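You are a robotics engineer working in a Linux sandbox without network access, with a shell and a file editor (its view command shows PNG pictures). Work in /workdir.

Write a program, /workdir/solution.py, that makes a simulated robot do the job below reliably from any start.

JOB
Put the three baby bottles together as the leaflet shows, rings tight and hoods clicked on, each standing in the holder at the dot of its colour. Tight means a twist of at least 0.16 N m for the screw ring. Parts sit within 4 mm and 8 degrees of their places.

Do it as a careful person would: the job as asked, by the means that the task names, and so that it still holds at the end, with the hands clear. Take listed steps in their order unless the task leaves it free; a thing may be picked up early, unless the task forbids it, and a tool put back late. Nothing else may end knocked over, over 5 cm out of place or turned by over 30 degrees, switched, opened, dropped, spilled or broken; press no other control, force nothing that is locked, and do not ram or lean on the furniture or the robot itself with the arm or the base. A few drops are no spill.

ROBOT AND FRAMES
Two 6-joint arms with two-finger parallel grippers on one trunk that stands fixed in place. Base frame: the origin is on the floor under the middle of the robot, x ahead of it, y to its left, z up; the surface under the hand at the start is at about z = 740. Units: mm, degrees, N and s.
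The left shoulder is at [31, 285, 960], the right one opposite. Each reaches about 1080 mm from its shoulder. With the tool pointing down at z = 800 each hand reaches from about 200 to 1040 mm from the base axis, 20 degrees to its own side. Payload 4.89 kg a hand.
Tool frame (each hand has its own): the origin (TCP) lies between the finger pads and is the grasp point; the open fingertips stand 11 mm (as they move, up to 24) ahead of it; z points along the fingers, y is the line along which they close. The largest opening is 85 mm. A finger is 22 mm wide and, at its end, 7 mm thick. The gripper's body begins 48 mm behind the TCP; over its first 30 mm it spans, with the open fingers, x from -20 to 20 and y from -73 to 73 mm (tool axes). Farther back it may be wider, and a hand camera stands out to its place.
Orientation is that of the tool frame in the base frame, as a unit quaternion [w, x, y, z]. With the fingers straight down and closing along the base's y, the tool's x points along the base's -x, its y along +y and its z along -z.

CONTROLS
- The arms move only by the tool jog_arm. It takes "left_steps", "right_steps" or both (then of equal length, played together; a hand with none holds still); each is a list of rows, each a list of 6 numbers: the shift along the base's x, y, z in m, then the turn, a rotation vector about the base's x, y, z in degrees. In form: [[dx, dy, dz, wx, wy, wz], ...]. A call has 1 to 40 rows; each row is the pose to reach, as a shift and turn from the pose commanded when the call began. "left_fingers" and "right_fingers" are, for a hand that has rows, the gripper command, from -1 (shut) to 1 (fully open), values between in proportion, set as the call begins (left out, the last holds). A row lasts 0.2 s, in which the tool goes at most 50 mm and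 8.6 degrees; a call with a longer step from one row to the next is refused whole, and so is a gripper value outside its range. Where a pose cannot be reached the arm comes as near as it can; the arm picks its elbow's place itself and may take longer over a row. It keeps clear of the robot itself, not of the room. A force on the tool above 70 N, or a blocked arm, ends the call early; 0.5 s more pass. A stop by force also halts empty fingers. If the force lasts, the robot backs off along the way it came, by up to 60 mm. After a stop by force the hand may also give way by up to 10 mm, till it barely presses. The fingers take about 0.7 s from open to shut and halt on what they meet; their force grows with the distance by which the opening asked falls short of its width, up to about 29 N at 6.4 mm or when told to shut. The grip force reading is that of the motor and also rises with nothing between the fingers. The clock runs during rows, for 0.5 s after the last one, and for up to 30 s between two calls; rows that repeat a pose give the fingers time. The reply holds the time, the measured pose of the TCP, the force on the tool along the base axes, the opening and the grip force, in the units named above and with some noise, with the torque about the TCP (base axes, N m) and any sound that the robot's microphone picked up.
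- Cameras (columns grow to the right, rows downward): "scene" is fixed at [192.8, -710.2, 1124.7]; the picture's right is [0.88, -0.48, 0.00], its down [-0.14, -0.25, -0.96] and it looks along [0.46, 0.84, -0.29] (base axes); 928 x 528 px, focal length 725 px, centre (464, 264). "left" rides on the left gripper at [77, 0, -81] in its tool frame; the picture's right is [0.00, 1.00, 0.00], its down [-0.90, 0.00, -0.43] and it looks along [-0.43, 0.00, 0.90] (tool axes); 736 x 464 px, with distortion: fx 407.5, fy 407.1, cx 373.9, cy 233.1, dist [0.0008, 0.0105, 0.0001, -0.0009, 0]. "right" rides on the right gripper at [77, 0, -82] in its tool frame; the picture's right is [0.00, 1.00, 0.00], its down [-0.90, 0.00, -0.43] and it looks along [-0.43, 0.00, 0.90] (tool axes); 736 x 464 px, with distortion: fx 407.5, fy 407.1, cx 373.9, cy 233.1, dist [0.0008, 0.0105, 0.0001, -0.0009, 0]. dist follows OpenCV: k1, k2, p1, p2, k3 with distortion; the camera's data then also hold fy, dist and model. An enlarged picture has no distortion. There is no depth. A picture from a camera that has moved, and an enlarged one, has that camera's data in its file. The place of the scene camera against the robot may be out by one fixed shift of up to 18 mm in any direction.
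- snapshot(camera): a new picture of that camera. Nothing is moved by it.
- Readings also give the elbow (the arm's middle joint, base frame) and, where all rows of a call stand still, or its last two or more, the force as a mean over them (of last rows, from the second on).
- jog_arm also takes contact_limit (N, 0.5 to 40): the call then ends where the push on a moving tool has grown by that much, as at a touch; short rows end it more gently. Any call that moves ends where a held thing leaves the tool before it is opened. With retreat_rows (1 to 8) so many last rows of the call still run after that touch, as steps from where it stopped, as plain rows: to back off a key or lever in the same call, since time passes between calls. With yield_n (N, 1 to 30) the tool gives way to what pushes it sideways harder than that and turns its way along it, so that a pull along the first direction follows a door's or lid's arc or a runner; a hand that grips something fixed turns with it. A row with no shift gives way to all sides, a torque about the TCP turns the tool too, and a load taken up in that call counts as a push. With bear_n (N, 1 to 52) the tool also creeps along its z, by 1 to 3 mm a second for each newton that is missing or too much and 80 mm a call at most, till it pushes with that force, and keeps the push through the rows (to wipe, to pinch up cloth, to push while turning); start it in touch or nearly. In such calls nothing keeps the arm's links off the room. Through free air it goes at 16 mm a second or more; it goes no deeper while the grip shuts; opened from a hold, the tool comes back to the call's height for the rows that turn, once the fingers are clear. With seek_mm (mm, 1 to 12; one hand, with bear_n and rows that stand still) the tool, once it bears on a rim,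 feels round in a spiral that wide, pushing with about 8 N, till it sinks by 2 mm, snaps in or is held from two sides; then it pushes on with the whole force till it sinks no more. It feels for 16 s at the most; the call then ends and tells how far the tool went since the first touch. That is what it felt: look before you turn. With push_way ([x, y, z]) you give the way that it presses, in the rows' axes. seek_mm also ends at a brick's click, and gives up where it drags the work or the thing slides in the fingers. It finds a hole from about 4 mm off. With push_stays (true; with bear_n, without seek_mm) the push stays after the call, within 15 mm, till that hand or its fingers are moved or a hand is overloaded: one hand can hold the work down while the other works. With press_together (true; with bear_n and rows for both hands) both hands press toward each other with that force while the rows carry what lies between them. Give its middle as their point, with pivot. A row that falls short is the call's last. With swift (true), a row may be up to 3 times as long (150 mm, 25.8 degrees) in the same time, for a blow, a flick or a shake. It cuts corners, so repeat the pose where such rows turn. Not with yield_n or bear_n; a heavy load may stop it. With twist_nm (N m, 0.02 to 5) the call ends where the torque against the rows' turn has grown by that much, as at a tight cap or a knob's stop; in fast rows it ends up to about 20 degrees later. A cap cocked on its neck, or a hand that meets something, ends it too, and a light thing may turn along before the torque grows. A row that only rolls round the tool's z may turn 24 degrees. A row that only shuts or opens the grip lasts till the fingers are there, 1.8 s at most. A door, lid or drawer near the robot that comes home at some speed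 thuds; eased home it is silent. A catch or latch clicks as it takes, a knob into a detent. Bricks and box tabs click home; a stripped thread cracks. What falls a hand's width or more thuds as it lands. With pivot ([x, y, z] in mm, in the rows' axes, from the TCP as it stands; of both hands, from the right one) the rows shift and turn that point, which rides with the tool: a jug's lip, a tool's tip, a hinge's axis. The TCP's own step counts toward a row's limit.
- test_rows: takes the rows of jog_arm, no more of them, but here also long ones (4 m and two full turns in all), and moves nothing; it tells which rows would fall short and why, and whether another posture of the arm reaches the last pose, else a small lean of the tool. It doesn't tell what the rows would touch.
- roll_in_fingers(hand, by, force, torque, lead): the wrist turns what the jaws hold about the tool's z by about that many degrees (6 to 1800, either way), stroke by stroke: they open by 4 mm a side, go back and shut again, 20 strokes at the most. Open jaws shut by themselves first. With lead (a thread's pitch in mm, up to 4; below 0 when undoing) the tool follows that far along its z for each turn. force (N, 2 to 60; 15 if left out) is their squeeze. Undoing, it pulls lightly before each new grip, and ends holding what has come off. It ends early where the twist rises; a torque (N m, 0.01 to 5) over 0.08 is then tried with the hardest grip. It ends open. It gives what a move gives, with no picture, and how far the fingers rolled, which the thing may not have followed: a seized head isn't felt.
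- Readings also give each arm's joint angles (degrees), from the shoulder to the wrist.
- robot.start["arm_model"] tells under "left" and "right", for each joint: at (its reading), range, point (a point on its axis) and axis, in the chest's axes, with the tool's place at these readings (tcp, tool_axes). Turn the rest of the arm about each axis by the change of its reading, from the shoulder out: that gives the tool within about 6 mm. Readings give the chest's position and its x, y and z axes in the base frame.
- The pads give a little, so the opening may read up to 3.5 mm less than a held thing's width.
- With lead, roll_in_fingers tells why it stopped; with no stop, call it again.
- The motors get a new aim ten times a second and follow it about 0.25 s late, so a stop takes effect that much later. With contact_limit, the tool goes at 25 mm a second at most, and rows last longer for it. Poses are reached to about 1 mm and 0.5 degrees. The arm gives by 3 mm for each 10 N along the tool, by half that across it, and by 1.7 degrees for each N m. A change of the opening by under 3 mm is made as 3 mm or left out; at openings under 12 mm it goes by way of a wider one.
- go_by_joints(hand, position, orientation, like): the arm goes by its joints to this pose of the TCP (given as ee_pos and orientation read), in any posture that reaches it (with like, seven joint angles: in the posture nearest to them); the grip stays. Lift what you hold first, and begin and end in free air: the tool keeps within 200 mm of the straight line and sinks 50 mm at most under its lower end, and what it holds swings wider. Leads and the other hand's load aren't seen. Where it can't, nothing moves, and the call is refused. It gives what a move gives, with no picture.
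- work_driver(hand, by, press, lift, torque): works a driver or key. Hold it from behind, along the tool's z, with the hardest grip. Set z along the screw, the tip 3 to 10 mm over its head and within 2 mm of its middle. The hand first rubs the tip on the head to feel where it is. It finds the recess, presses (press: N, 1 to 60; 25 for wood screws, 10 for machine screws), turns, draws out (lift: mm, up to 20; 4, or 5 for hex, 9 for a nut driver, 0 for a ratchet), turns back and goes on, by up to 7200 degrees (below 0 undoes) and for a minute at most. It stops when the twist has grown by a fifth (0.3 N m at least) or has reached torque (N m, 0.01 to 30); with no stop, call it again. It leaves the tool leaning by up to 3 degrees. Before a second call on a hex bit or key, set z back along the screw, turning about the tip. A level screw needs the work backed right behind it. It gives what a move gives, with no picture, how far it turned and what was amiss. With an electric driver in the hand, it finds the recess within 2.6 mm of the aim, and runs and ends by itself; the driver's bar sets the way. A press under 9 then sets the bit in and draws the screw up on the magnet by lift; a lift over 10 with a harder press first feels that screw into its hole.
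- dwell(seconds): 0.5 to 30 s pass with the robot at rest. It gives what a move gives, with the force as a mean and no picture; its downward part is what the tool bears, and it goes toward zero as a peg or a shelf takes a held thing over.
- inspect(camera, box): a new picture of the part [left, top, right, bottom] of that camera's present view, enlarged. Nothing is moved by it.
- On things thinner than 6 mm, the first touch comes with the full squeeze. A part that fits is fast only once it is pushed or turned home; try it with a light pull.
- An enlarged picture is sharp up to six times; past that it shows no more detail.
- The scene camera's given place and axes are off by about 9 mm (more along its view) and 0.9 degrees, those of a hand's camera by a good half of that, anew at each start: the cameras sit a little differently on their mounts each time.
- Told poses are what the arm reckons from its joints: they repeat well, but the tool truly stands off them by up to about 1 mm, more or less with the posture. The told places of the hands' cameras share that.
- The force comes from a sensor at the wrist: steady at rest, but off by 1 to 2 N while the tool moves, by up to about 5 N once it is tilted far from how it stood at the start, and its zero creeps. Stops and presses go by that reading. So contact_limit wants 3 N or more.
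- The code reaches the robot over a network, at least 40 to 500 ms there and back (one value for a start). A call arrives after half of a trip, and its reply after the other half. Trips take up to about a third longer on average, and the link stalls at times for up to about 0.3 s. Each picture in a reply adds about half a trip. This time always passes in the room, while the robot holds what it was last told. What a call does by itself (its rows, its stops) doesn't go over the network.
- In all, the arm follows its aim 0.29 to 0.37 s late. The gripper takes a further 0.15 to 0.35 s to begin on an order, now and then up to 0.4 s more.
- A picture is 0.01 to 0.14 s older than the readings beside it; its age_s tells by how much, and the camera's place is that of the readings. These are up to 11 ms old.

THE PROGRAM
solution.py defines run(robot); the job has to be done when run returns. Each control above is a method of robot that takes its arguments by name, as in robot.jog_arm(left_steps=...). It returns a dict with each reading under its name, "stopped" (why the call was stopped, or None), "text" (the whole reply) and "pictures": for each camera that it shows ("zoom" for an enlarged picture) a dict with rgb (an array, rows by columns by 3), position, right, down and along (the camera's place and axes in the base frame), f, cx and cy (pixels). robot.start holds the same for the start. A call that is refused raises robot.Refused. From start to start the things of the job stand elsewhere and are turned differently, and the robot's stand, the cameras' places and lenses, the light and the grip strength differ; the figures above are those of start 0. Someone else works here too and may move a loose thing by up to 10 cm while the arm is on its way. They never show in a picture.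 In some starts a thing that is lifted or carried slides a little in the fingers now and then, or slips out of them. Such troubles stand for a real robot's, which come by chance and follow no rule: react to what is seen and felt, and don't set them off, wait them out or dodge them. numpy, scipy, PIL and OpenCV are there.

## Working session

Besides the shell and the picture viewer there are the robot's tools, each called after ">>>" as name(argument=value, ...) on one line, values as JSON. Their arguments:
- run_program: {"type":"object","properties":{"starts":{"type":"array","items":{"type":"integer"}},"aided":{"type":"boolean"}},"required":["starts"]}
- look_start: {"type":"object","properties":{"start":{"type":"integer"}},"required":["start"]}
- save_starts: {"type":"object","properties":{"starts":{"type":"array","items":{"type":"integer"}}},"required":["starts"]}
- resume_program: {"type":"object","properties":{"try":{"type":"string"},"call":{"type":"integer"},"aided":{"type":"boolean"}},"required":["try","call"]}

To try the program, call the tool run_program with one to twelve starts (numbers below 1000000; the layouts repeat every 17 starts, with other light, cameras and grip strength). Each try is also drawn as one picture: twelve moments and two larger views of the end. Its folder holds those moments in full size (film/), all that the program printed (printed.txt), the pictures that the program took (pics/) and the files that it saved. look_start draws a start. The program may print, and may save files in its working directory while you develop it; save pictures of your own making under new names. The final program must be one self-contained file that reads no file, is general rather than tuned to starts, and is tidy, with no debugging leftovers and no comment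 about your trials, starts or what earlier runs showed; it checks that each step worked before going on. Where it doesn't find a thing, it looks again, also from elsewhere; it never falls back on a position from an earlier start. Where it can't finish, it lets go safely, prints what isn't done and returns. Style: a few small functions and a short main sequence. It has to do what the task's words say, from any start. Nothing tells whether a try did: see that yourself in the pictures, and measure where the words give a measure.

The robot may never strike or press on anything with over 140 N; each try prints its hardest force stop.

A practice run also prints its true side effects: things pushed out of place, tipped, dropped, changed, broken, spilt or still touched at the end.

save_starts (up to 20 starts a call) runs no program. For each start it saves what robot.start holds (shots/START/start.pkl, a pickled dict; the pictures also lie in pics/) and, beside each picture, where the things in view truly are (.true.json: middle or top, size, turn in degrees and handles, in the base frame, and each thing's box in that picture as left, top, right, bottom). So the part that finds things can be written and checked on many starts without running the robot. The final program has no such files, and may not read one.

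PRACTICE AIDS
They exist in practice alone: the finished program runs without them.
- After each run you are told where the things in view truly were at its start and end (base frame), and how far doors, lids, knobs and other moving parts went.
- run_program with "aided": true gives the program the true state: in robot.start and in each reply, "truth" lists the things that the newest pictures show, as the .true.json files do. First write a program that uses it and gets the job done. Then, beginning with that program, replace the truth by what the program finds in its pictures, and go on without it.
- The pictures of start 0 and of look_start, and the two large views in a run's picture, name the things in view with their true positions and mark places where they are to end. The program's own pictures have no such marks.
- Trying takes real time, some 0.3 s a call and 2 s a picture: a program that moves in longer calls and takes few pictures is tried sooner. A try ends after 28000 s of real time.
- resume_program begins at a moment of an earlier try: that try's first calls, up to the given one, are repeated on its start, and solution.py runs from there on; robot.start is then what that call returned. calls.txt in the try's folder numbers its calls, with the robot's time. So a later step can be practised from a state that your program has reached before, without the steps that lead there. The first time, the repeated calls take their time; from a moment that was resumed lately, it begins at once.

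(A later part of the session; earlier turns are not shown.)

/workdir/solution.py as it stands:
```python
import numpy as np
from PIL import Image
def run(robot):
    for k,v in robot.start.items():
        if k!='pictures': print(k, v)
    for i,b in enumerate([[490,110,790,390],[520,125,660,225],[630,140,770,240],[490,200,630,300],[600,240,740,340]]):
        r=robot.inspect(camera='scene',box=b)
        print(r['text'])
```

View /tmp/mont0.jpg

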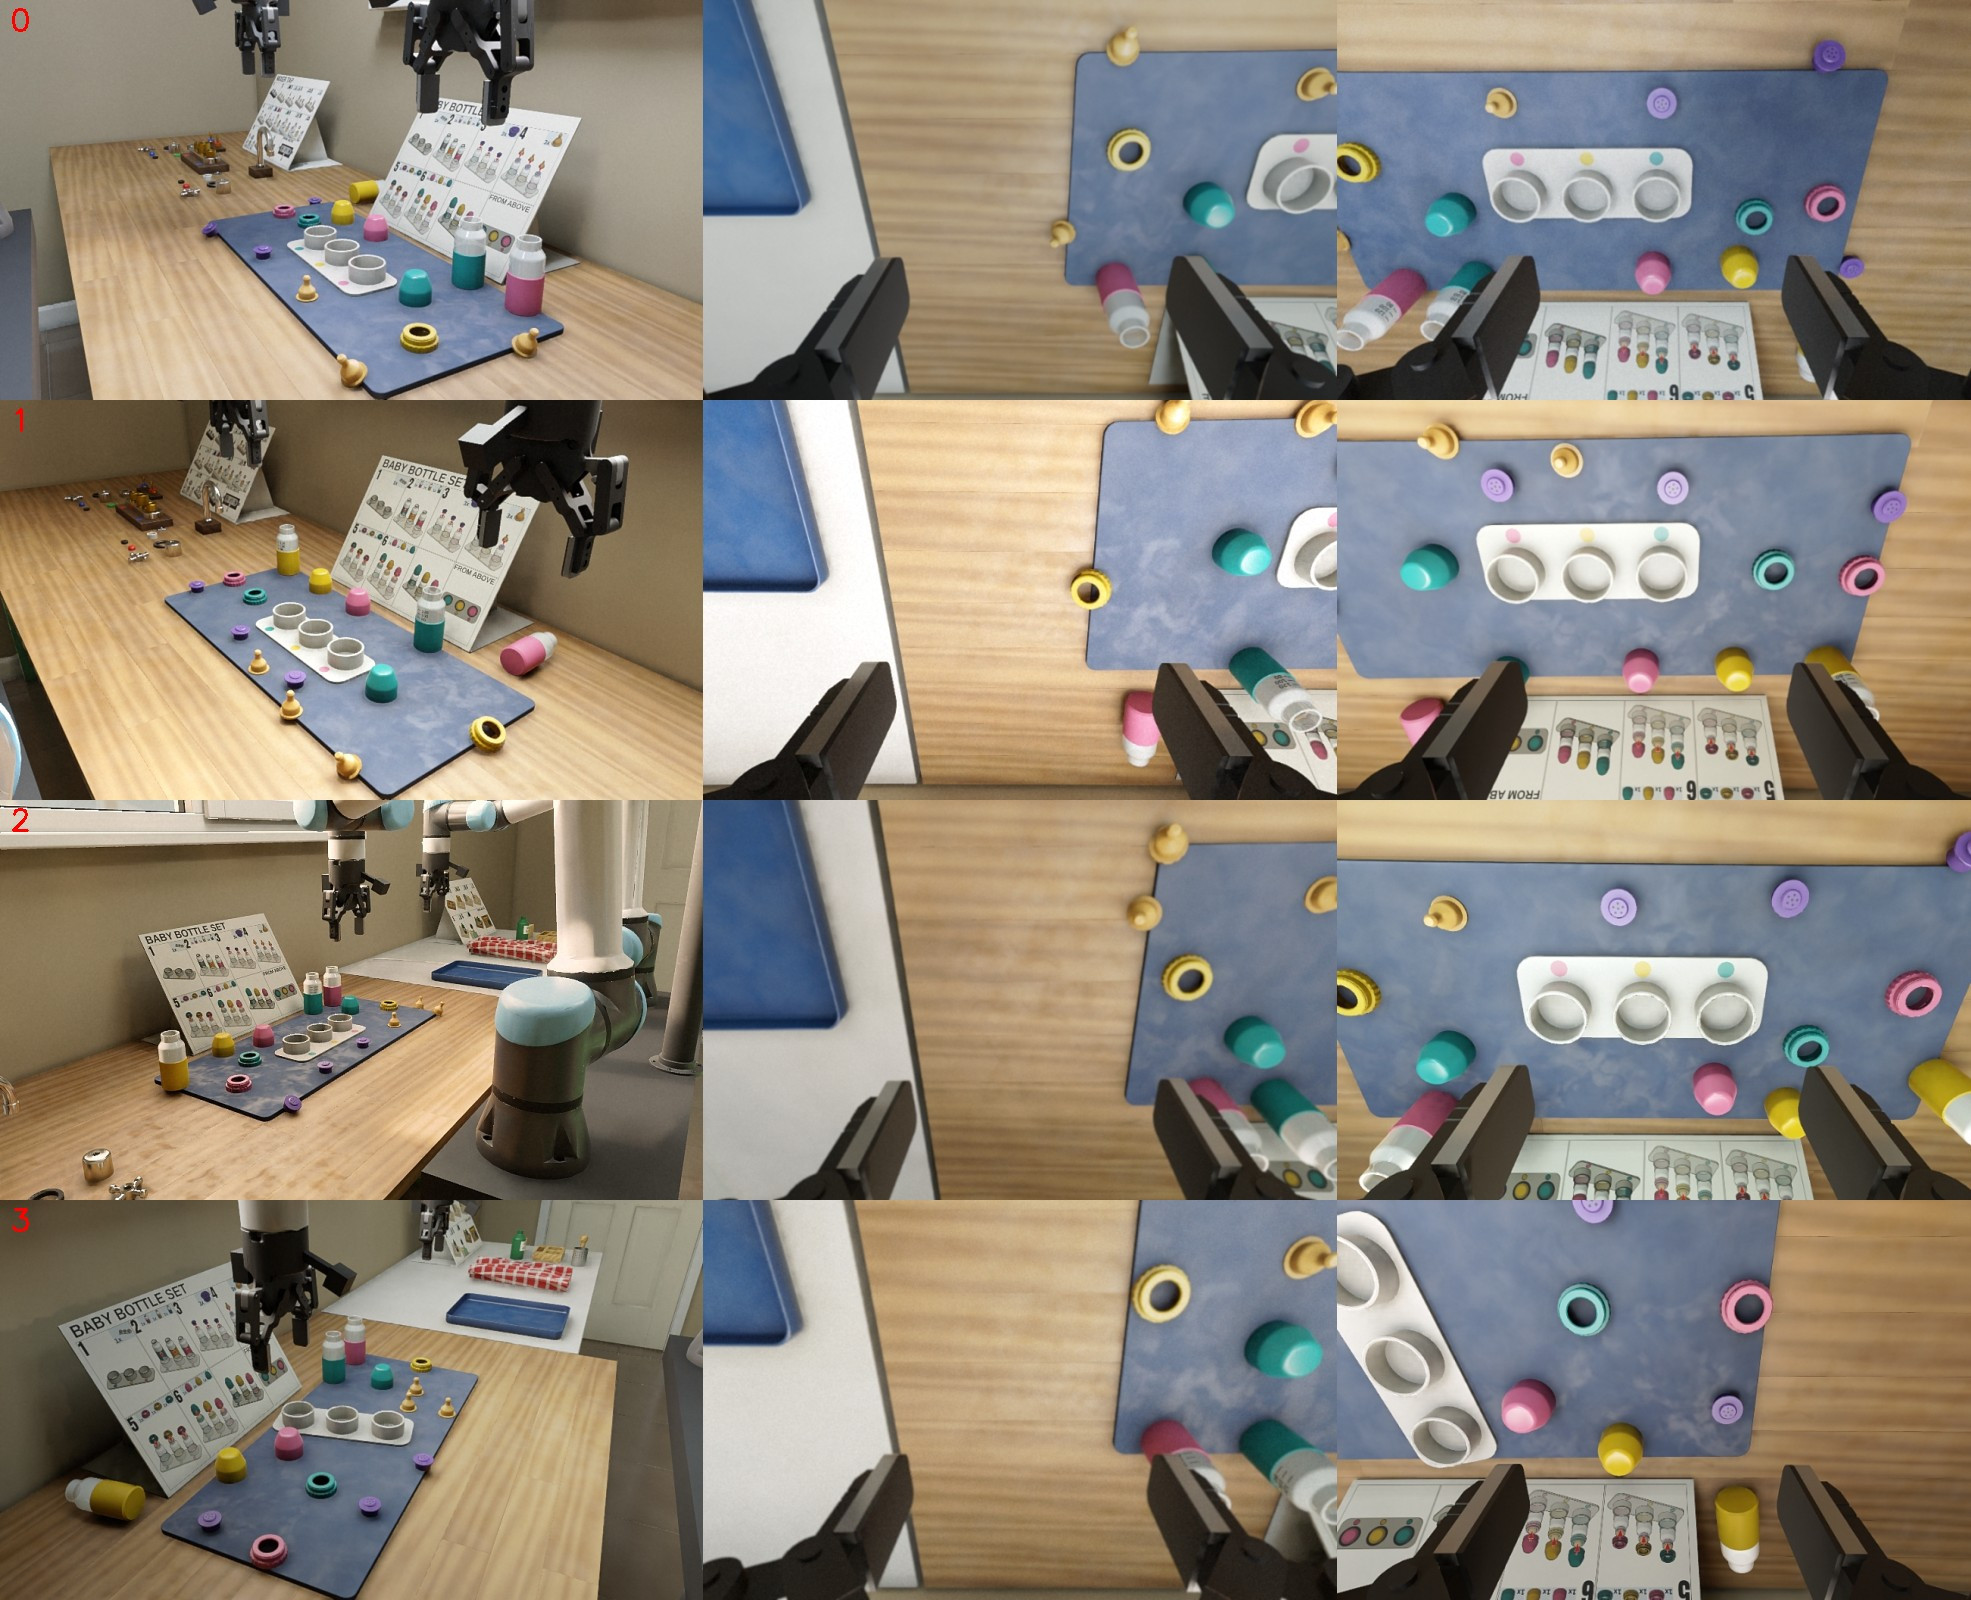

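View /tmp/mont1.jpg

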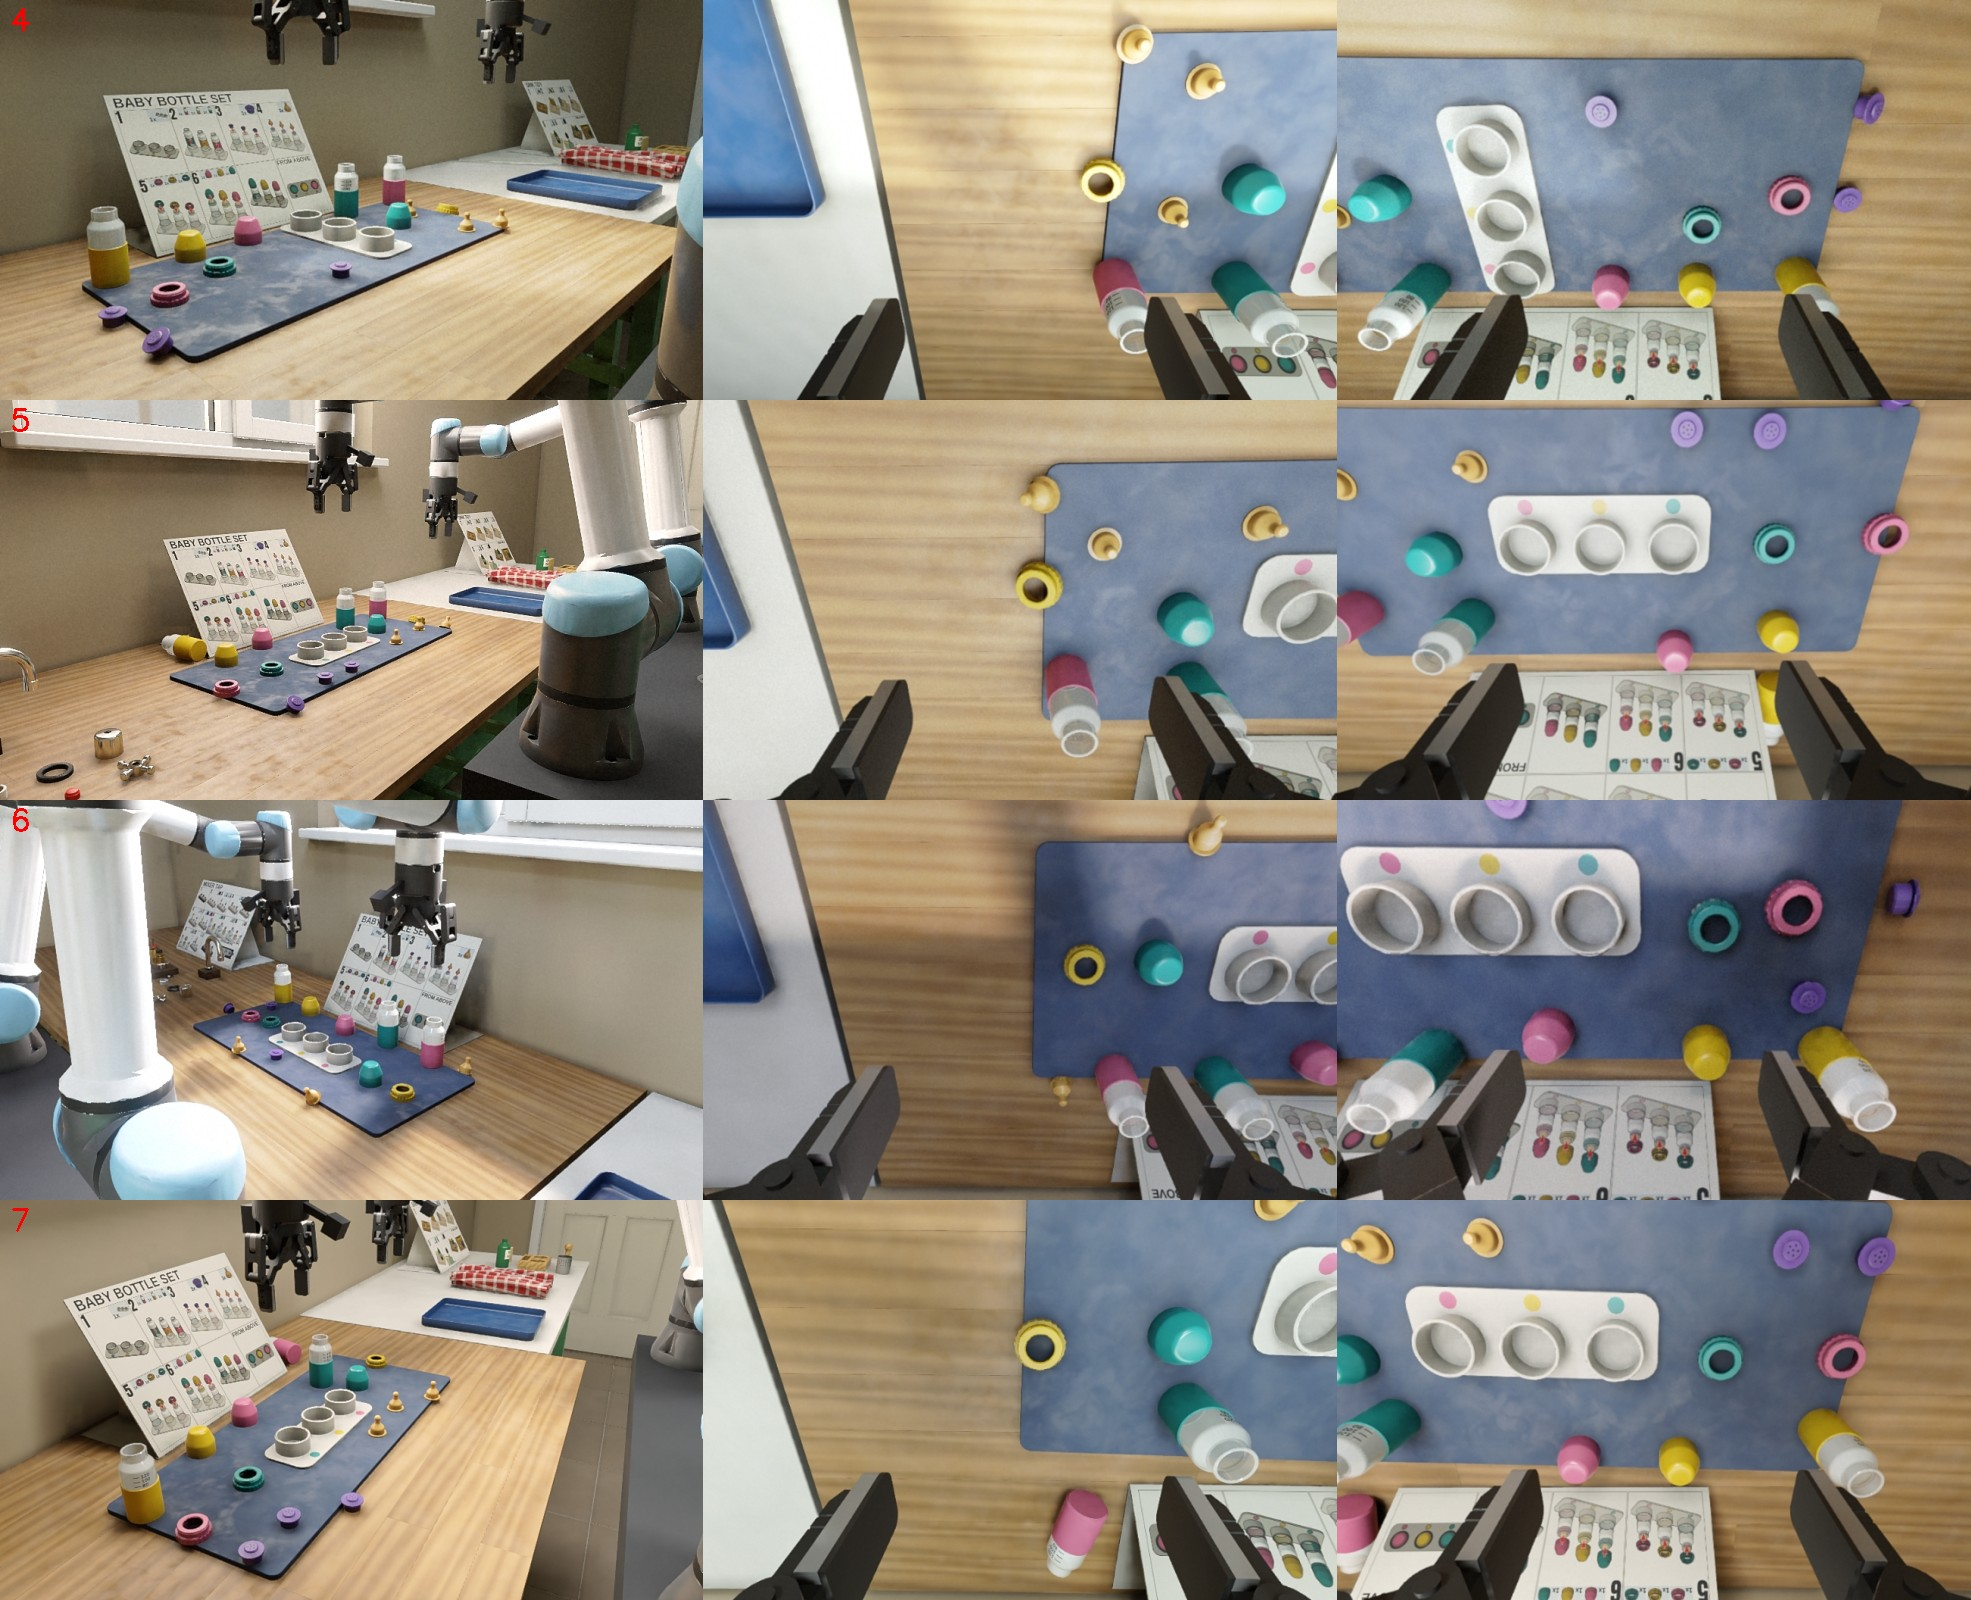

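View /tmp/mont2.jpg

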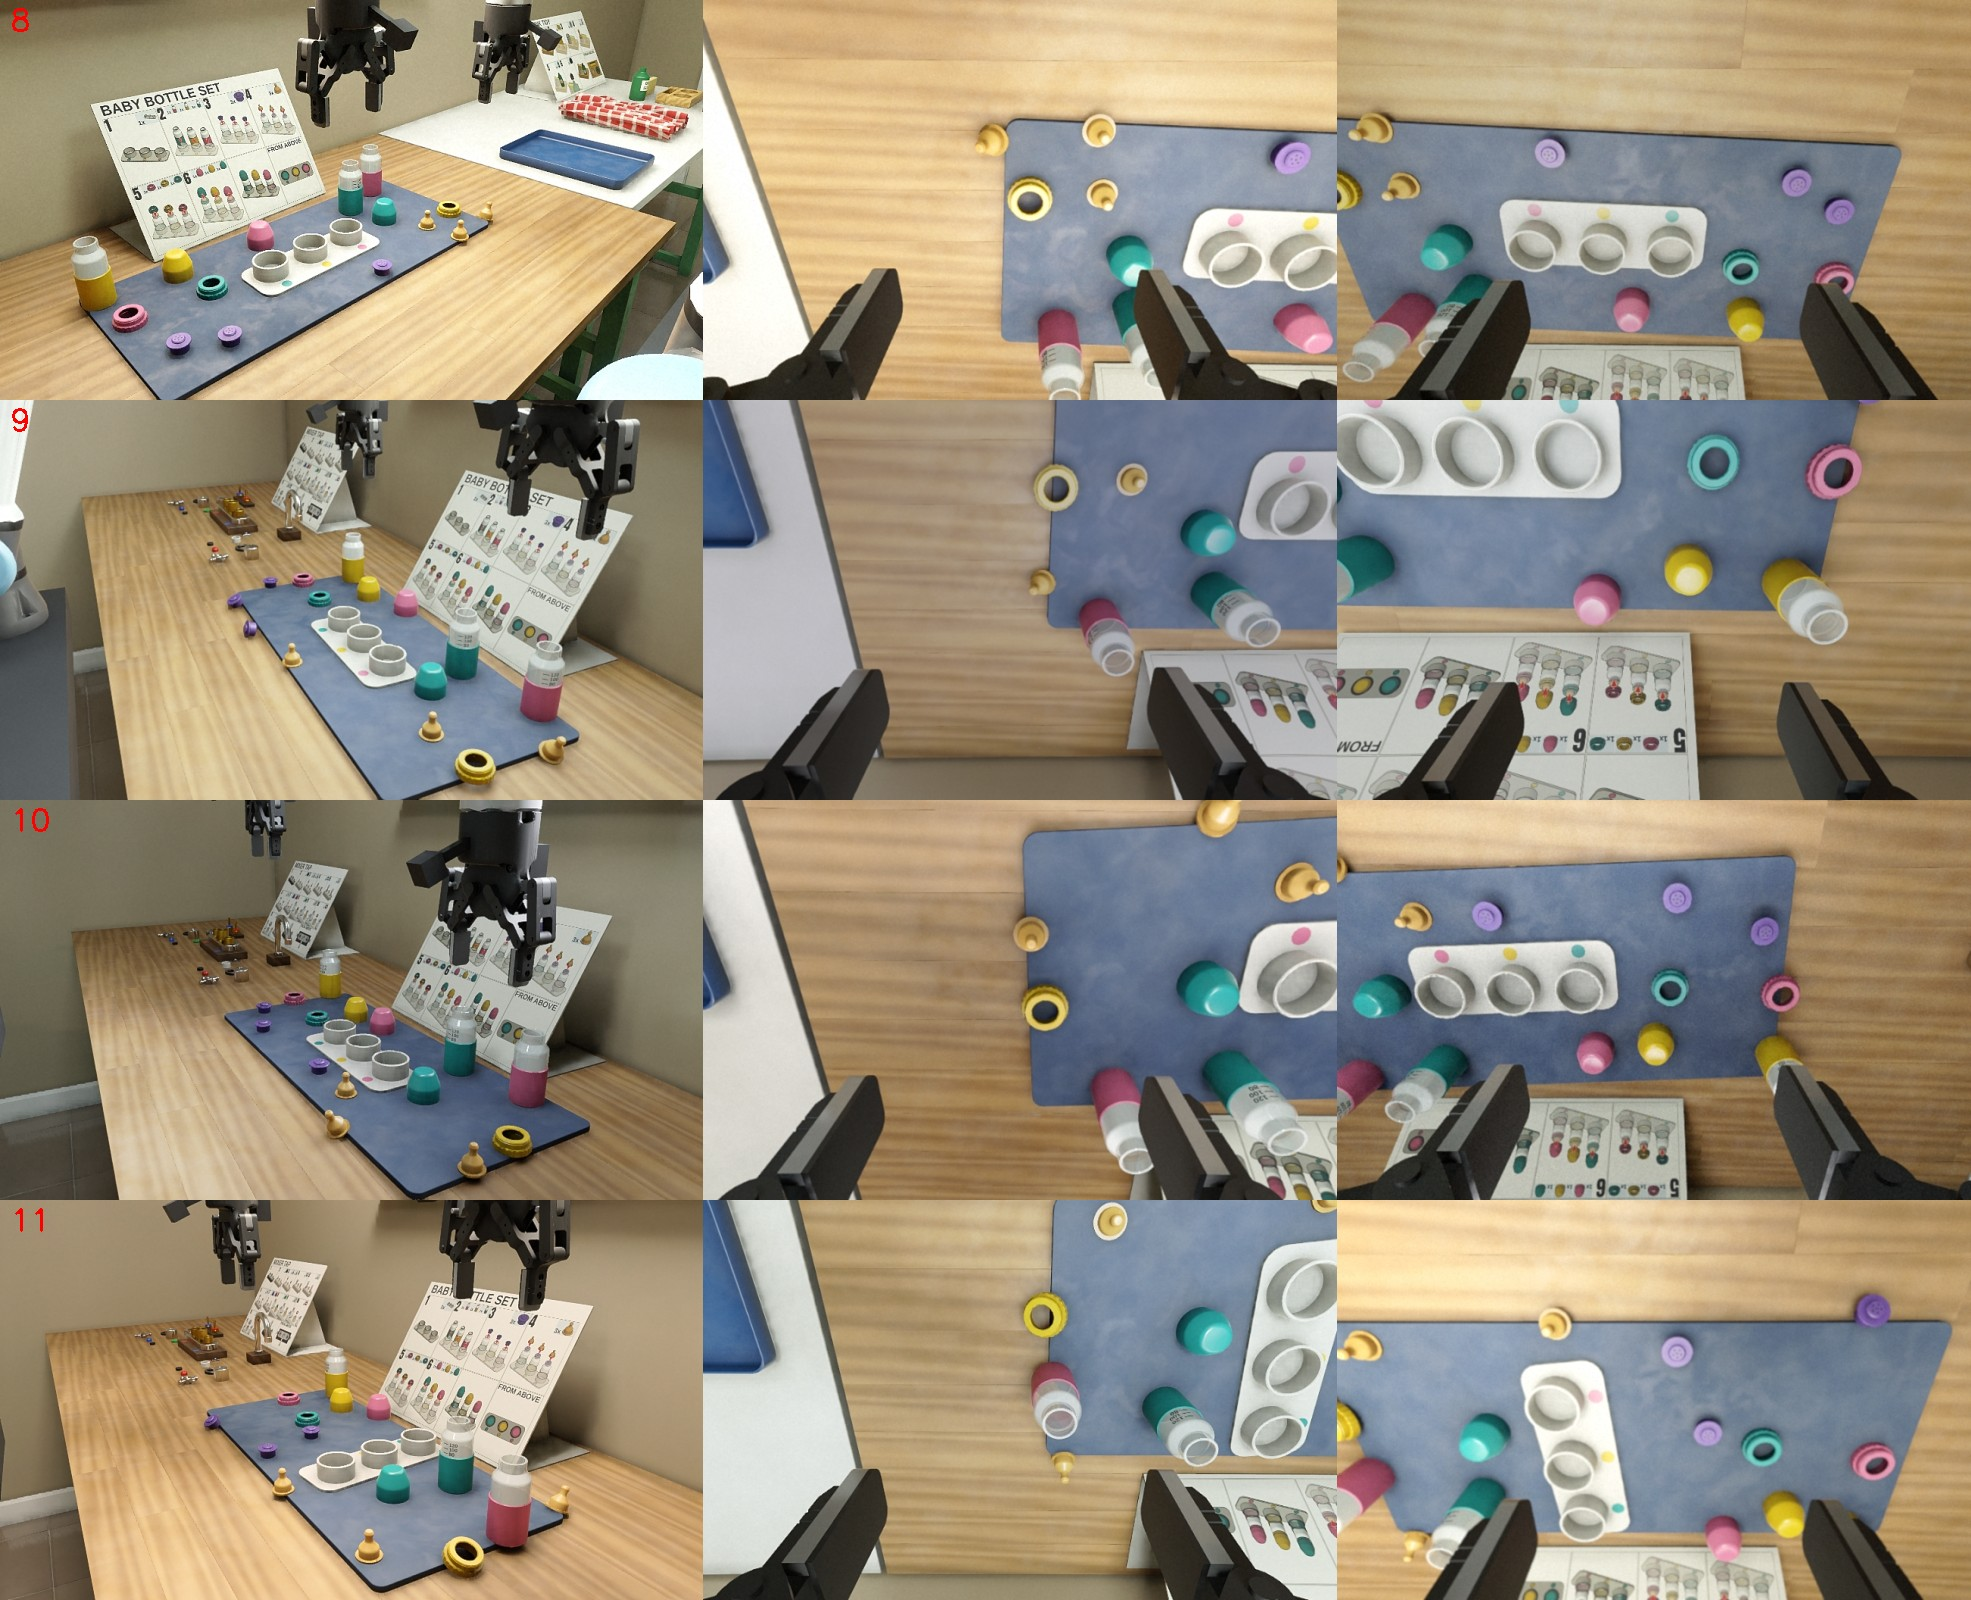

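View /tmp/mont3.jpg

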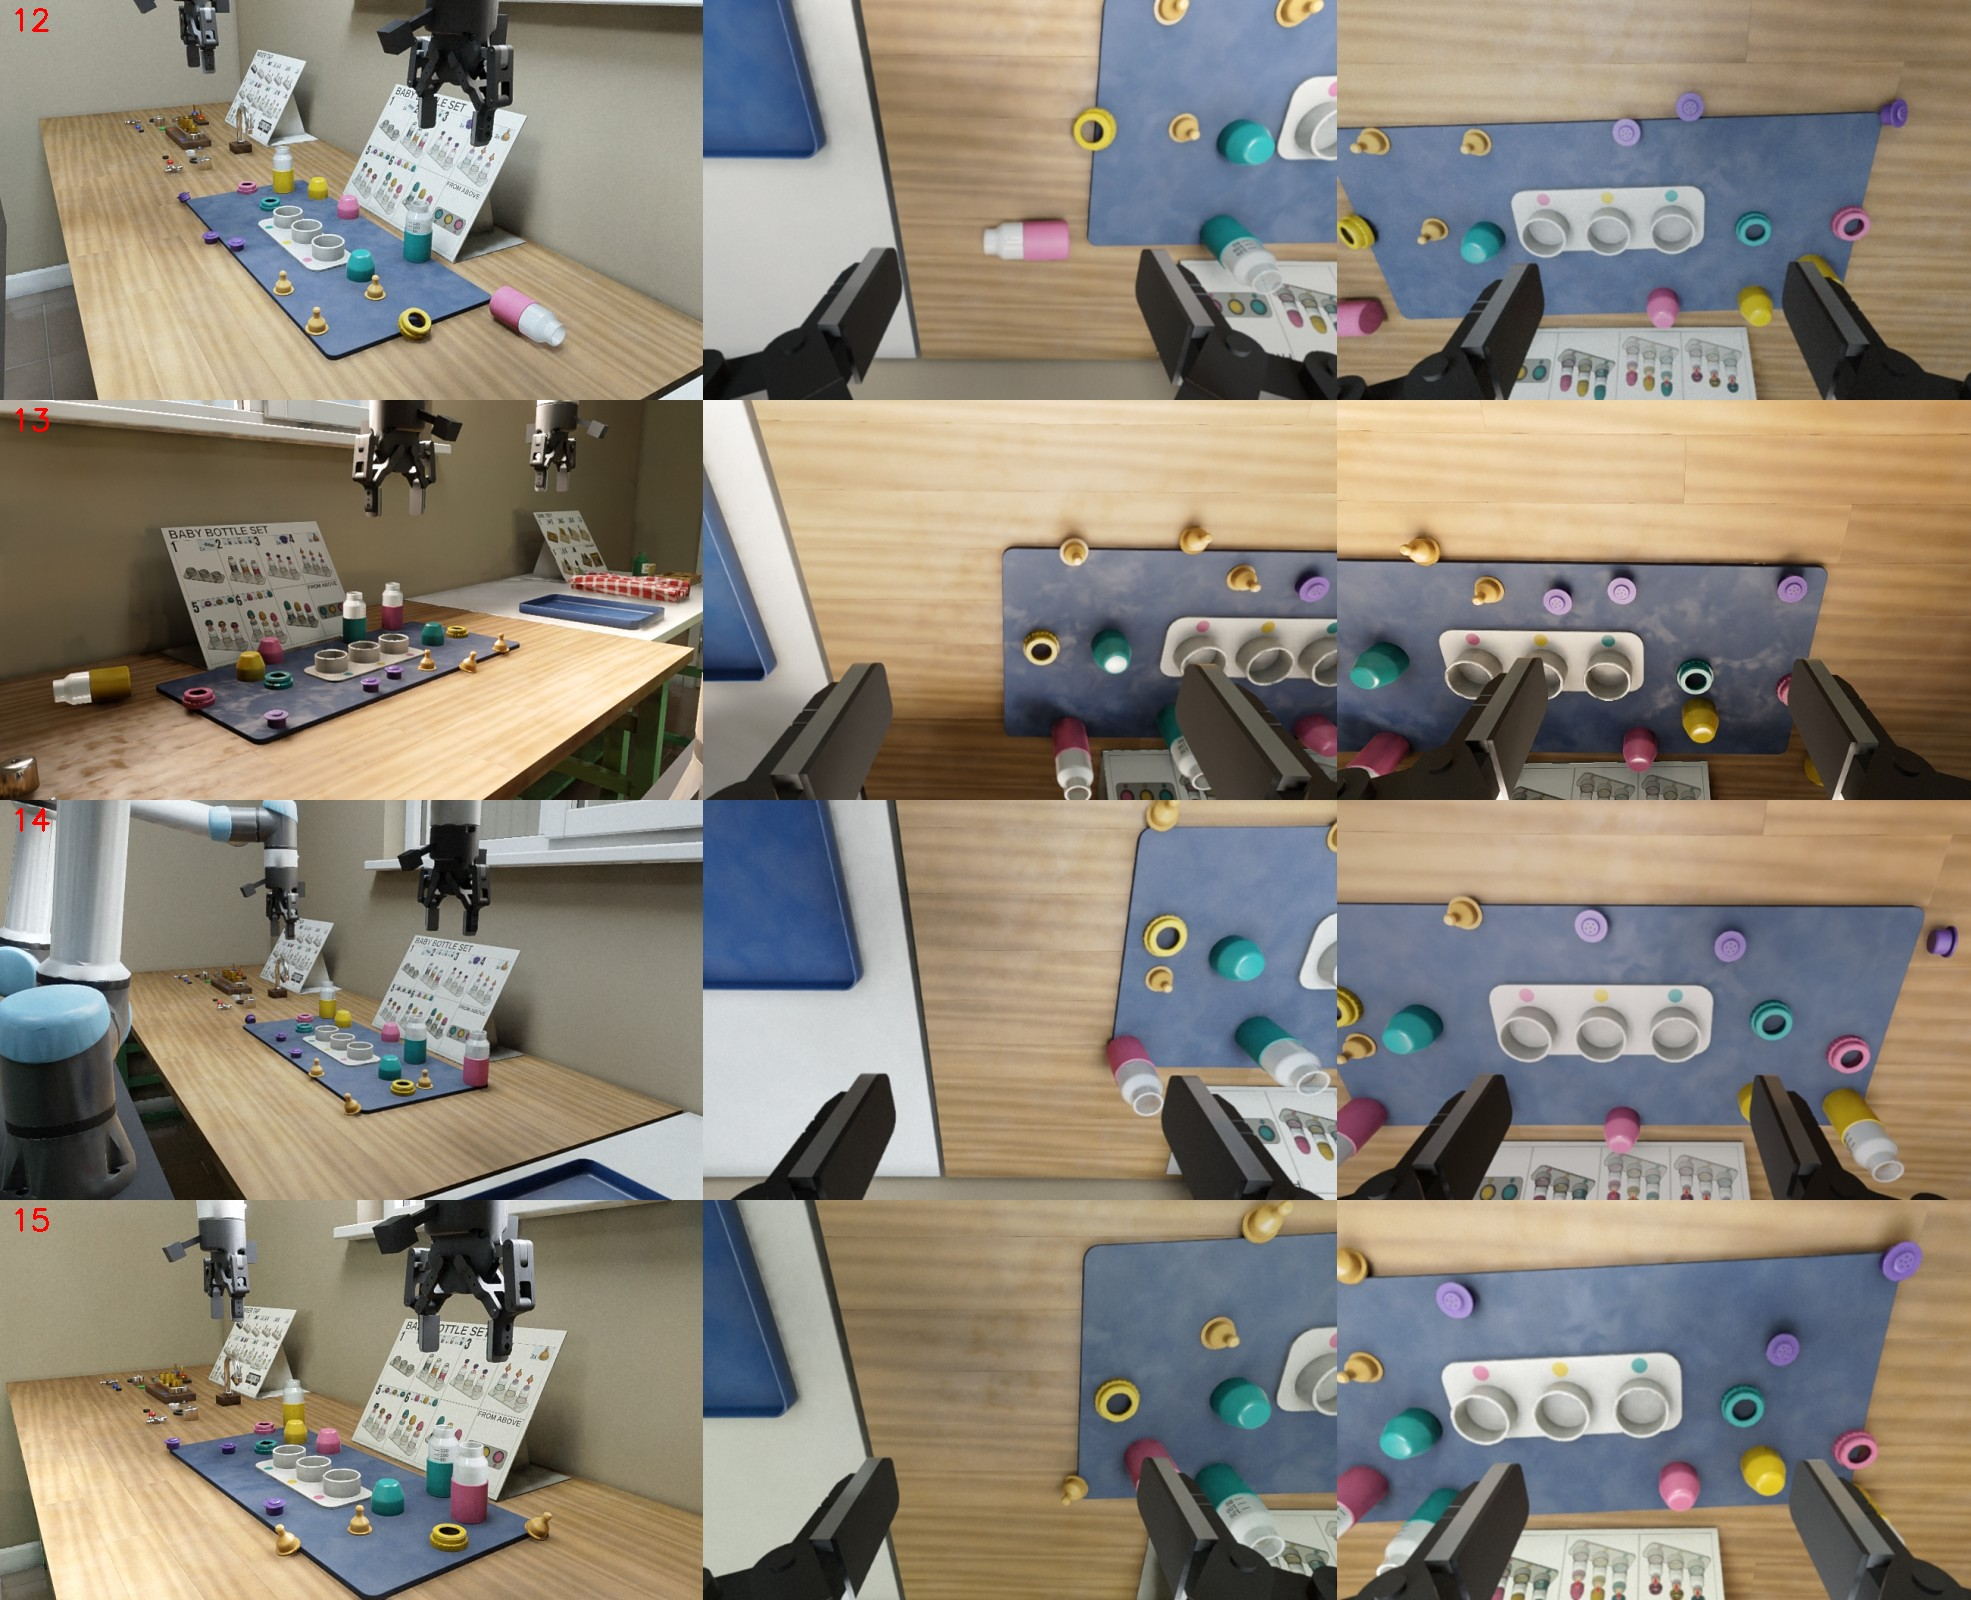

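```bash
mkdir -p /workdir/dev; cd /workdir; cat > dev/lib0.py <<'EOF'
import numpy as np, pickle, time
from scipy.spatial.transform import Rotation as Rot
np.set_printoptions(precision=2, suppress=True, linewidth=200)
DOWN=np.diag([-1.,1,-1])
def rz(a): return Rot.from_euler('z',a,degrees=True).as_matrix()
def ry(a): return Rot.from_euler('y',a,degrees=True).as_matrix()
def rx(a): return Rot.from_euler('x',a,degrees=True).as_matrix()
class B:
    def __init__(s,robot):
        s.r=robot; s.last=robot.start; s.truth=robot.start.get('truth'); s.n=0
    def call(s,name,show=False,**k):
        r=getattr(s.r,name)(**k); s.n+=1
        if 'left_ee_pos' in r: s.last=r
        if r.get('truth'): s.truth=r['truth']
        if show or r.get('stopped'): print(s.n,name,{a:b for a,b in k.items() if 'steps' not in a},'->',r['stopped'],'|',s.brief(r))
        return r
    def brief(s,r):
        keep=[l for l in r['text'].split('\n') if not any(w in l for w in ['elbow','chest','joint angles','orientation'])]
        return ' ; '.join(keep)
    def pose(s,h):
        q=s.last[h+'_orientation']
        return np.array(s.last[h+'_ee_pos'],float),Rot.from_quat([*q[1:],q[0]]).as_matrix()
    def rows(s,h,p,R,step=45,rstep=8,n=None):
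        p0,R0=s.pose(h)
        if R is None: R=R0
        d=np.array(p,float)-p0; w=Rot.from_matrix(R@R0.T).as_rotvec(degrees=True)
        n=n or int(max(1,np.ceil(np.linalg.norm(d)/step),np.ceil(np.linalg.norm(w)/rstep)))
        return [[*(d*i/n/1000),*(w*i/n)] for i in range(1,n+1)]
    def move(s,h,p,R=None,step=45,rstep=8,gap=None,show=False,hold=0,**k):
        rows=s.rows(h,p,R,step,rstep); rows+= [rows[-1]]*hold
        if gap is not None: k[h+'_fingers']=gap/42.5-1
        return s.call('jog_arm',show=show,**{h+'_steps':[[float(x) for x in r] for r in rows]},**k)
    def grip(s,h,gap,show=False):
        return s.call('jog_arm',show=show,**{h+'_steps':[[0]*6],h+'_fingers':gap/42.5-1})
    def snap(s,c): return s.call('snapshot',camera=c)['pictures'][c]
    def zoom(s,c,P,half):
        pic=s.snap(c); d=np.array(P)-pic['position']; z=d@pic['along']
        u=pic['cx']+pic['f']*(d@pic['right'])/z; v=pic['cy']+pic['f']*(d@pic['down'])/z; r=pic['f']*half/z
        return s.call('inspect',camera=c,box=[int(u-r*1.58),int(v-r),int(u+r*1.58),int(v+r)])['pictures']['zoom']
    def aim(s,h,P,R,dist,**k):
        cam=np.array([77,0,-81.]); al=np.array([-.43,0,.9026])
        return s.move(h,np.array(P)-R@(cam+al*dist),R,**k)
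EOF
cat dev/lib0.py > solution.py; cat >> solution.py <<'EOF'
def run(robot):
    b=B(robot)
    t=time.time()
    r=b.move('left',[500,183,1000],DOWN,show=True); print(r.keys(), r['pictures'].keys(), r['text'], time.time()-t)
    for P,half in [([523,183,760],28),([626,170,767],55),([672,305,759],35)]:
        b.aim('left',P,DOWN,230,show=True); z=b.zoom('left',P,half); print({k:v for k,v in z.items() if k!='rgb'},z['rgb'].shape)
    b.move('left',[450,183,950],DOWN)
    R=ry(-45)@DOWN
    for P,half in [([523,183,760],25),([524,-3,768],28)]:
        b.aim('left',P,R,260,show=True); z=b.zoom('left',P,half)
    print(time.time()-t)
EOF
```

```text
(no output)
```

>>> run_program(starts=[0], aided=true)

```text
start 0: the program ran to its end; ended at 17 s after 17 calls; force stops 0; side effects: none; picture: runs/003_start0/film.png
truly, at the start (base frame, mm): bottle holder middle [626.0, 90.0, 767.0], turned -90.0 degrees; baby bottle middle [770.0, -86.0, 805.0], turned -132.0 degrees; vent insert middle [756.0, 453.0, 750.0], turned -101.0 degrees; bottle teat middle [479.0, -213.0, 764.0], turned 156.0 degrees; baby bottle middle [902.0, 424.0, 766.0], turned -90.0 degrees; vent insert middle [477.0, 364.0, 755.0], turned -49.0 degrees; bottle teat middle [524.0, -3.0, 768.0], turned -111.0 degrees; baby bottle middle [783.0, -192.0, 805.0], turned -153.0 degrees; vent insert middle [523.0, 183.0, 760.0], turned 25.0 degrees; bottle teat middle [710.0, -273.0, 764.0], turned -101.0 degrees; screw ring middle [672.0, 305.0, 759.0], turned -52.0 degrees; bottle hood middle [663.0, -91.0, 772.0], turned 25.0 degrees; screw ring middle [595.0, -195.0, 759.0], turned 28.0 degrees; bottle hood middle [745.0, 290.0, 772.0], turned -90.0 degrees; screw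 ring middle [652.0, 394.0, 759.0], turned -104.0 degrees; bottle hood middle [755.0, 170.0, 772.0], turned 81.0 degrees
truly, at the end (base frame, mm): bottle holder middle [626.0, 90.0, 767.0], turned -90.0 degrees; baby bottle middle [770.0, -86.0, 805.0], turned -132.0 degrees; vent insert middle [756.0, 453.0, 750.0], turned -101.0 degrees; bottle teat middle [479.0, -213.0, 764.0], turned 156.0 degrees; baby bottle middle [902.0, 424.0, 766.0], turned -90.0 degrees; vent insert middle [477.0, 364.0, 755.0], turned -49.0 degrees; bottle teat middle [524.0, -3.0, 768.0], turned -111.0 degrees; baby bottle middle [783.0, -192.0, 805.0], turned -153.0 degrees; vent insert middle [523.0, 183.0, 760.0], turned 25.0 degrees; bottle teat middle [710.0, -273.0, 764.0], turned -101.0 degrees; screw ring middle [672.0, 305.0, 759.0], turned -52.0 degrees; bottle hood middle [663.0, -91.0, 772.0], turned 25.0 degrees; screw ring middle [595.0, -195.0, 759.0], turned 28.0 degrees; bottle hood middle [745.0, 290.0, 772.0], turned -90.0 degrees; screw ring middle [652.0, 394.0, 759.0], turned -104.0 degrees; bottle hood middle [755.0, 170.0, 772.0], turned 81.0 degrees
ht_moment: [-0.01, -0.02, 0.01] ; right_finger_gap: 85.0 ; right_finger_force: 0.1 ; left joints allow a turn about the tool's z of: [180.0, -160.0]
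{'position': array([423.9, 182.7, 968.8]), 'right': array([ 0.,  1., -0.]), 'down': array([ 0.9 , -0.  ,  0.43]), 'along': array([ 0.43, -0.  , -0.9 ]), 'f': 1893.9, 'cx': 362.6, 'cy': 237.7, 'age_s': 0.106} (461, 736, 3)
5 jog_arm {} -> None | clock: 5.1 ; left_ee_pos: [604.4, 170.5, 894.2] ; left_ft_force: [-0.1, 0.3, 0.1] ; left_moment: [-0.05, -0.02, 0.01] ; left_finger_gap: 85.0 ; left_finger_force: 0.0 ; right_ee_pos: [542.1, -310.8, 1070.5] ; right_ft_force: [0.3, -0.4, 0.0] ; right_moment: [0.06, 0.06, 0.0] ; right_finger_gap: 85.0 ; right_finger_force: 0.0 ; left joints allow a turn about the tool's z of: [180.0, -160.0]
{'position': array([527.2, 170.5, 975.4]), 'right': array([ 0.,  1., -0.]), 'down': array([ 0.9 , -0.  ,  0.43]), 'along': array([ 0.43, -0.  , -0.9 ]), 'f': 966.7, 'cx': 368.5, 'cy': 235.3, 'age_s': 0.124} (461, 736, 3)
8 jog_arm {} -> None | clock: 7.7 ; left_ee_pos: [649.9, 305.1, 884.9] ; left_ft_force: [0.0, -0.5, 0.3] ; left_moment: [0.07, 0.0, 0.0] ; left_finger_gap: 85.0 ; left_finger_force: 0.0 ; right_ee_pos: [542.1, -310.6, 1070.5] ; right_ft_force: [-0.1, 0.1, -0.4] ; right_moment: [0.0, -0.01, -0.01] ; right_finger_gap: 85.0 ; right_finger_force: 0.1 ; left joints allow a turn about the tool's z of: [170.0, -170.0]
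{'position': array([572.2, 305.3, 966.6]), 'right': array([ 0.,  1., -0.]), 'down': array([ 0.9 , -0.  ,  0.43]), 'along': array([ 0.43, -0.  , -0.9 ]), 'f': 1512.5, 'cx': 367.3, 'cy': 227.0, 'age_s': 0.1} (461, 736, 3)
12 jog_arm {} -> None | clock: 12.8 ; left_ee_pos: [390.4, 183.0, 843.9] ; left_ft_force: [2.6, -0.9, -0.2] ; left_moment: [0.07, 0.21, 0.06] ; left_finger_gap: 85.0 ; left_finger_force: 0.0 ; right_ee_pos: [542.2, -310.5, 1070.4] ; right_ft_force: [-0.2, -0.5, -0.4] ; right_moment: [0.07, -0.04, 0.0] ; right_finger_gap: 85.0 ; right_finger_force: 0.1 ; left joints allow a turn about the tool's z of: [190.0, -150.0]
15 jog_arm {} -> None | clock: 15.8 ; left_ee_pos: [390.4, -3.5, 852.3] ; left_ft_force: [2.1, -0.4, -0.3] ; left_moment: [0.01, 0.16, 0.0] ; left_finger_gap: 85.0 ; left_finger_force: 0.1 ; right_ee_pos: [542.1, -310.7, 1070.4] ; right_ft_force: [0.2, -0.3, -0.1] ; right_moment: [0.05, 0.02, -0.01] ; right_finger_gap: 85.0 ; right_finger_force: 0.0 ; left joints allow a turn about the tool's z of: [210.0, -130.0]
20.572198390960693
```

```bash
cd /workdir; head -c 3500 runs/003_start0/printed.txt; ls runs/003_start0/pics; cat > dev/mont.py <<'EOF'
import sys,cv2,numpy as np
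out,cols,w=sys.argv[1],int(sys.argv[2]),int(sys.argv[3])
ims=[]
for f in sys.argv[4:]:
    i=cv2.imread(f); i=cv2.resize(i,(w,int(w*0.63)),interpolation=cv2.INTER_AREA)
    cv2.putText(i,f.split('/')[-1][:-4],(5,20),0,.6,(0,0,255),2); ims.append(i)
while len(ims)%cols: ims.append(ims[0]*0)
cv2.imwrite(out,np.vstack([np.hstack(ims[i:i+cols]) for i in range(0,len(ims),cols)]),[cv2.IMWRITE_JPEG_QUALITY,88])
EOF
python3 dev/mont.py /tmp/a.jpg 3 600 runs/003_start0/pics/*zoom.png runs/003_start0/pics/*left.png
```

```text
1 jog_arm {} -> None | clock: 1.2 ; left_ee_pos: [499.6, 183.2, 999.5] ; left_ft_force: [0.4, 0.4, 0.6] ; left_moment: [-0.04, 0.06, 0.0] ; left_finger_gap: 85.0 ; left_finger_force: 0.1 ; right_ee_pos: [542.1, -310.6, 1070.4] ; right_ft_force: [0.0, 0.3, 0.0] ; right_moment: [-0.04, 0.0, 0.0] ; right_finger_gap: 85.0 ; right_finger_force: 0.1 ; left joints allow a turn about the tool's z of: [180.0, -160.0]
dict_keys(['stopped', 'text', 'clock', 'left_ee_pos', 'left_orientation', 'left_ft_force', 'left_moment', 'left_finger_gap', 'left_finger_force', 'left_joint angles', 'left_elbow', 'right_ee_pos', 'right_orientation', 'right_ft_force', 'right_moment', 'right_finger_gap', 'right_finger_force', 'right_joint angles', 'right_elbow', "left joints allow a turn about the tool's z of", 'chest position', 'chest axes', 'truth', 'pictures']) dict_keys([]) clock: 1.2
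left_ee_pos: [499.6, 183.2, 999.5]
left_orientation: [0.0, 0.0, 1.0, 0.0]
left_ft_force: [0.4, 0.4, 0.6]
left_moment: [-0.04, 0.06, 0.0]
left_finger_gap: 85.0
left_finger_force: 0.1
left_joint angles: [12.7, 2.2, 0.0, 109.2, 111.4, 90.0, 12.8]
left_elbow: [74.0, 409.9, 1384.9]
right_ee_pos: [542.1, -310.6, 1070.4]
right_orientation: [0.0, 0.0, 1.0, 0.0]
right_ft_force: [0.0, 0.3, 0.0]
right_moment: [-0.04, 0.0, 0.0]
right_finger_gap: 85.0
right_finger_force: 0.1
right_joint angles: [-3.0, -1.3, 0.0, 101.9, 100.6, 90.0, -2.9]
right_elbow: [51.1, -413.0, 1384.9]
left joints allow a turn about the tool's z of: [180.0, -160.0]
chest position: [-0.1, 0.1, 960.1]
chest axes: [[1.0, 0.0, 0.0], [0.0, 1.0, 0.0], [0.0, 0.0, 1.0]] 0.9974339008331299
2 jog_arm {} -> None | clock: 2.7 ; left_ee_pos: [501.3, 182.3, 887.0] ; left_ft_force: [0.3, 0.0, 0.3] ; left_moment: [0.0, 0.05, 0.01] ; left_finger_gap: 85.0 ; left_finger_force: 0.0 ; right_ee_pos: [542.0, -310.6, 1070.5] ; right_ft_force: [-0.1, 0.1, 0.2] ; right_moment: [-0.01, -0.02, 0.01] ; right_finger_gap: 85.0 ; right_finger_force: 0.1 ; left joints allow a turn about the tool's z of: [180.0, -160.0]
{'position': array([423.9, 182.7, 968.8]), 'right': array([ 0.,  1., -0.]), 'down': array([ 0.9 , -0.  ,  0.43]), 'along': array([ 0.43, -0.  , -0.9 ]), 'f': 1893.9, 'cx': 362.6, 'cy': 237.7, 'age_s': 0.106} (461, 736, 3)
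5 jog_arm {} -> None | clock: 5.1 ; left_ee_pos: [604.4, 170.5, 894.2] ; left_ft_force: [-0.1, 0.3, 0.1] ; left_moment: [-0.05, -0.02, 0.01] ; left_finger_gap: 85.0 ; left_finger_force: 0.0 ; right_ee_pos: [542.1, -310.8, 1070.5] ; right_ft_force: [0.3, -0.4, 0.0] ; right_moment: [0.06, 0.06, 0.0] ; right_finger_gap: 85.0 ; right_finger_force: 0.0 ; left joints allow a turn about the tool's z of: [180.0, -160.0]
{'position': array([527.2, 170.5, 975.4]), 'right': array([ 0.,  1., -0.]), 'down': array([ 0.9 , -0.  ,  0.43]), 'along': array([ 0.43, -0.  , -0.9 ]), 'f': 966.7, 'cx': 368.5, 'cy': 235.3, 'age_s': 0.124} (461, 736, 3)
8 jog_arm {} -> None | clock: 7.7 ; left_ee_pos: [649.9, 305.1, 884.9] ; left_ft_force: [0.0, -0.5, 0.3] ; left_moment: [0.07, 0.0, 0.0] ; left_finger_gap: 85.0 ; left_finger_force: 0.0 ; right_ee_pos: [542.1, -310.6, 1070.5] ; right_ft_force: [-0.1, 0.1, -0.4] ; right_moment: [0.0, -0.01, -0.01] ; right_finger_gap: 85.0 ; right_finger_force: 0.1 ; left joints allow a turn about the tool's z of: [170.0, -170.0]
{'position': array([572.2, 305.3, 966.6]), 'right': array([ 0.,  1., -0.]), 'down': array([ 0.9 , -0.  ,  0.43]), 'along': array([ 0.43, -0.  , -0.9 ]), 'f': 1512.5, 'cx': 367.3, 'cy': 227.0000_left.json
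000_left.png
000_right.json
000_right.png
000_scene.json
000_scene.png
003_left.json
003_left.png
004_zoom.json
004_zoom.png
007_left.json
007_left.png
008_zoom.json
008_zoom.png
010_left.json
010_left.png
011_zoom.json
011_zoom.png
015_left.json
015_left.png
016_zoom.json
016_zoom.png
019_left.json
019_left.png
020_zoom.json
020_zoom.png
```

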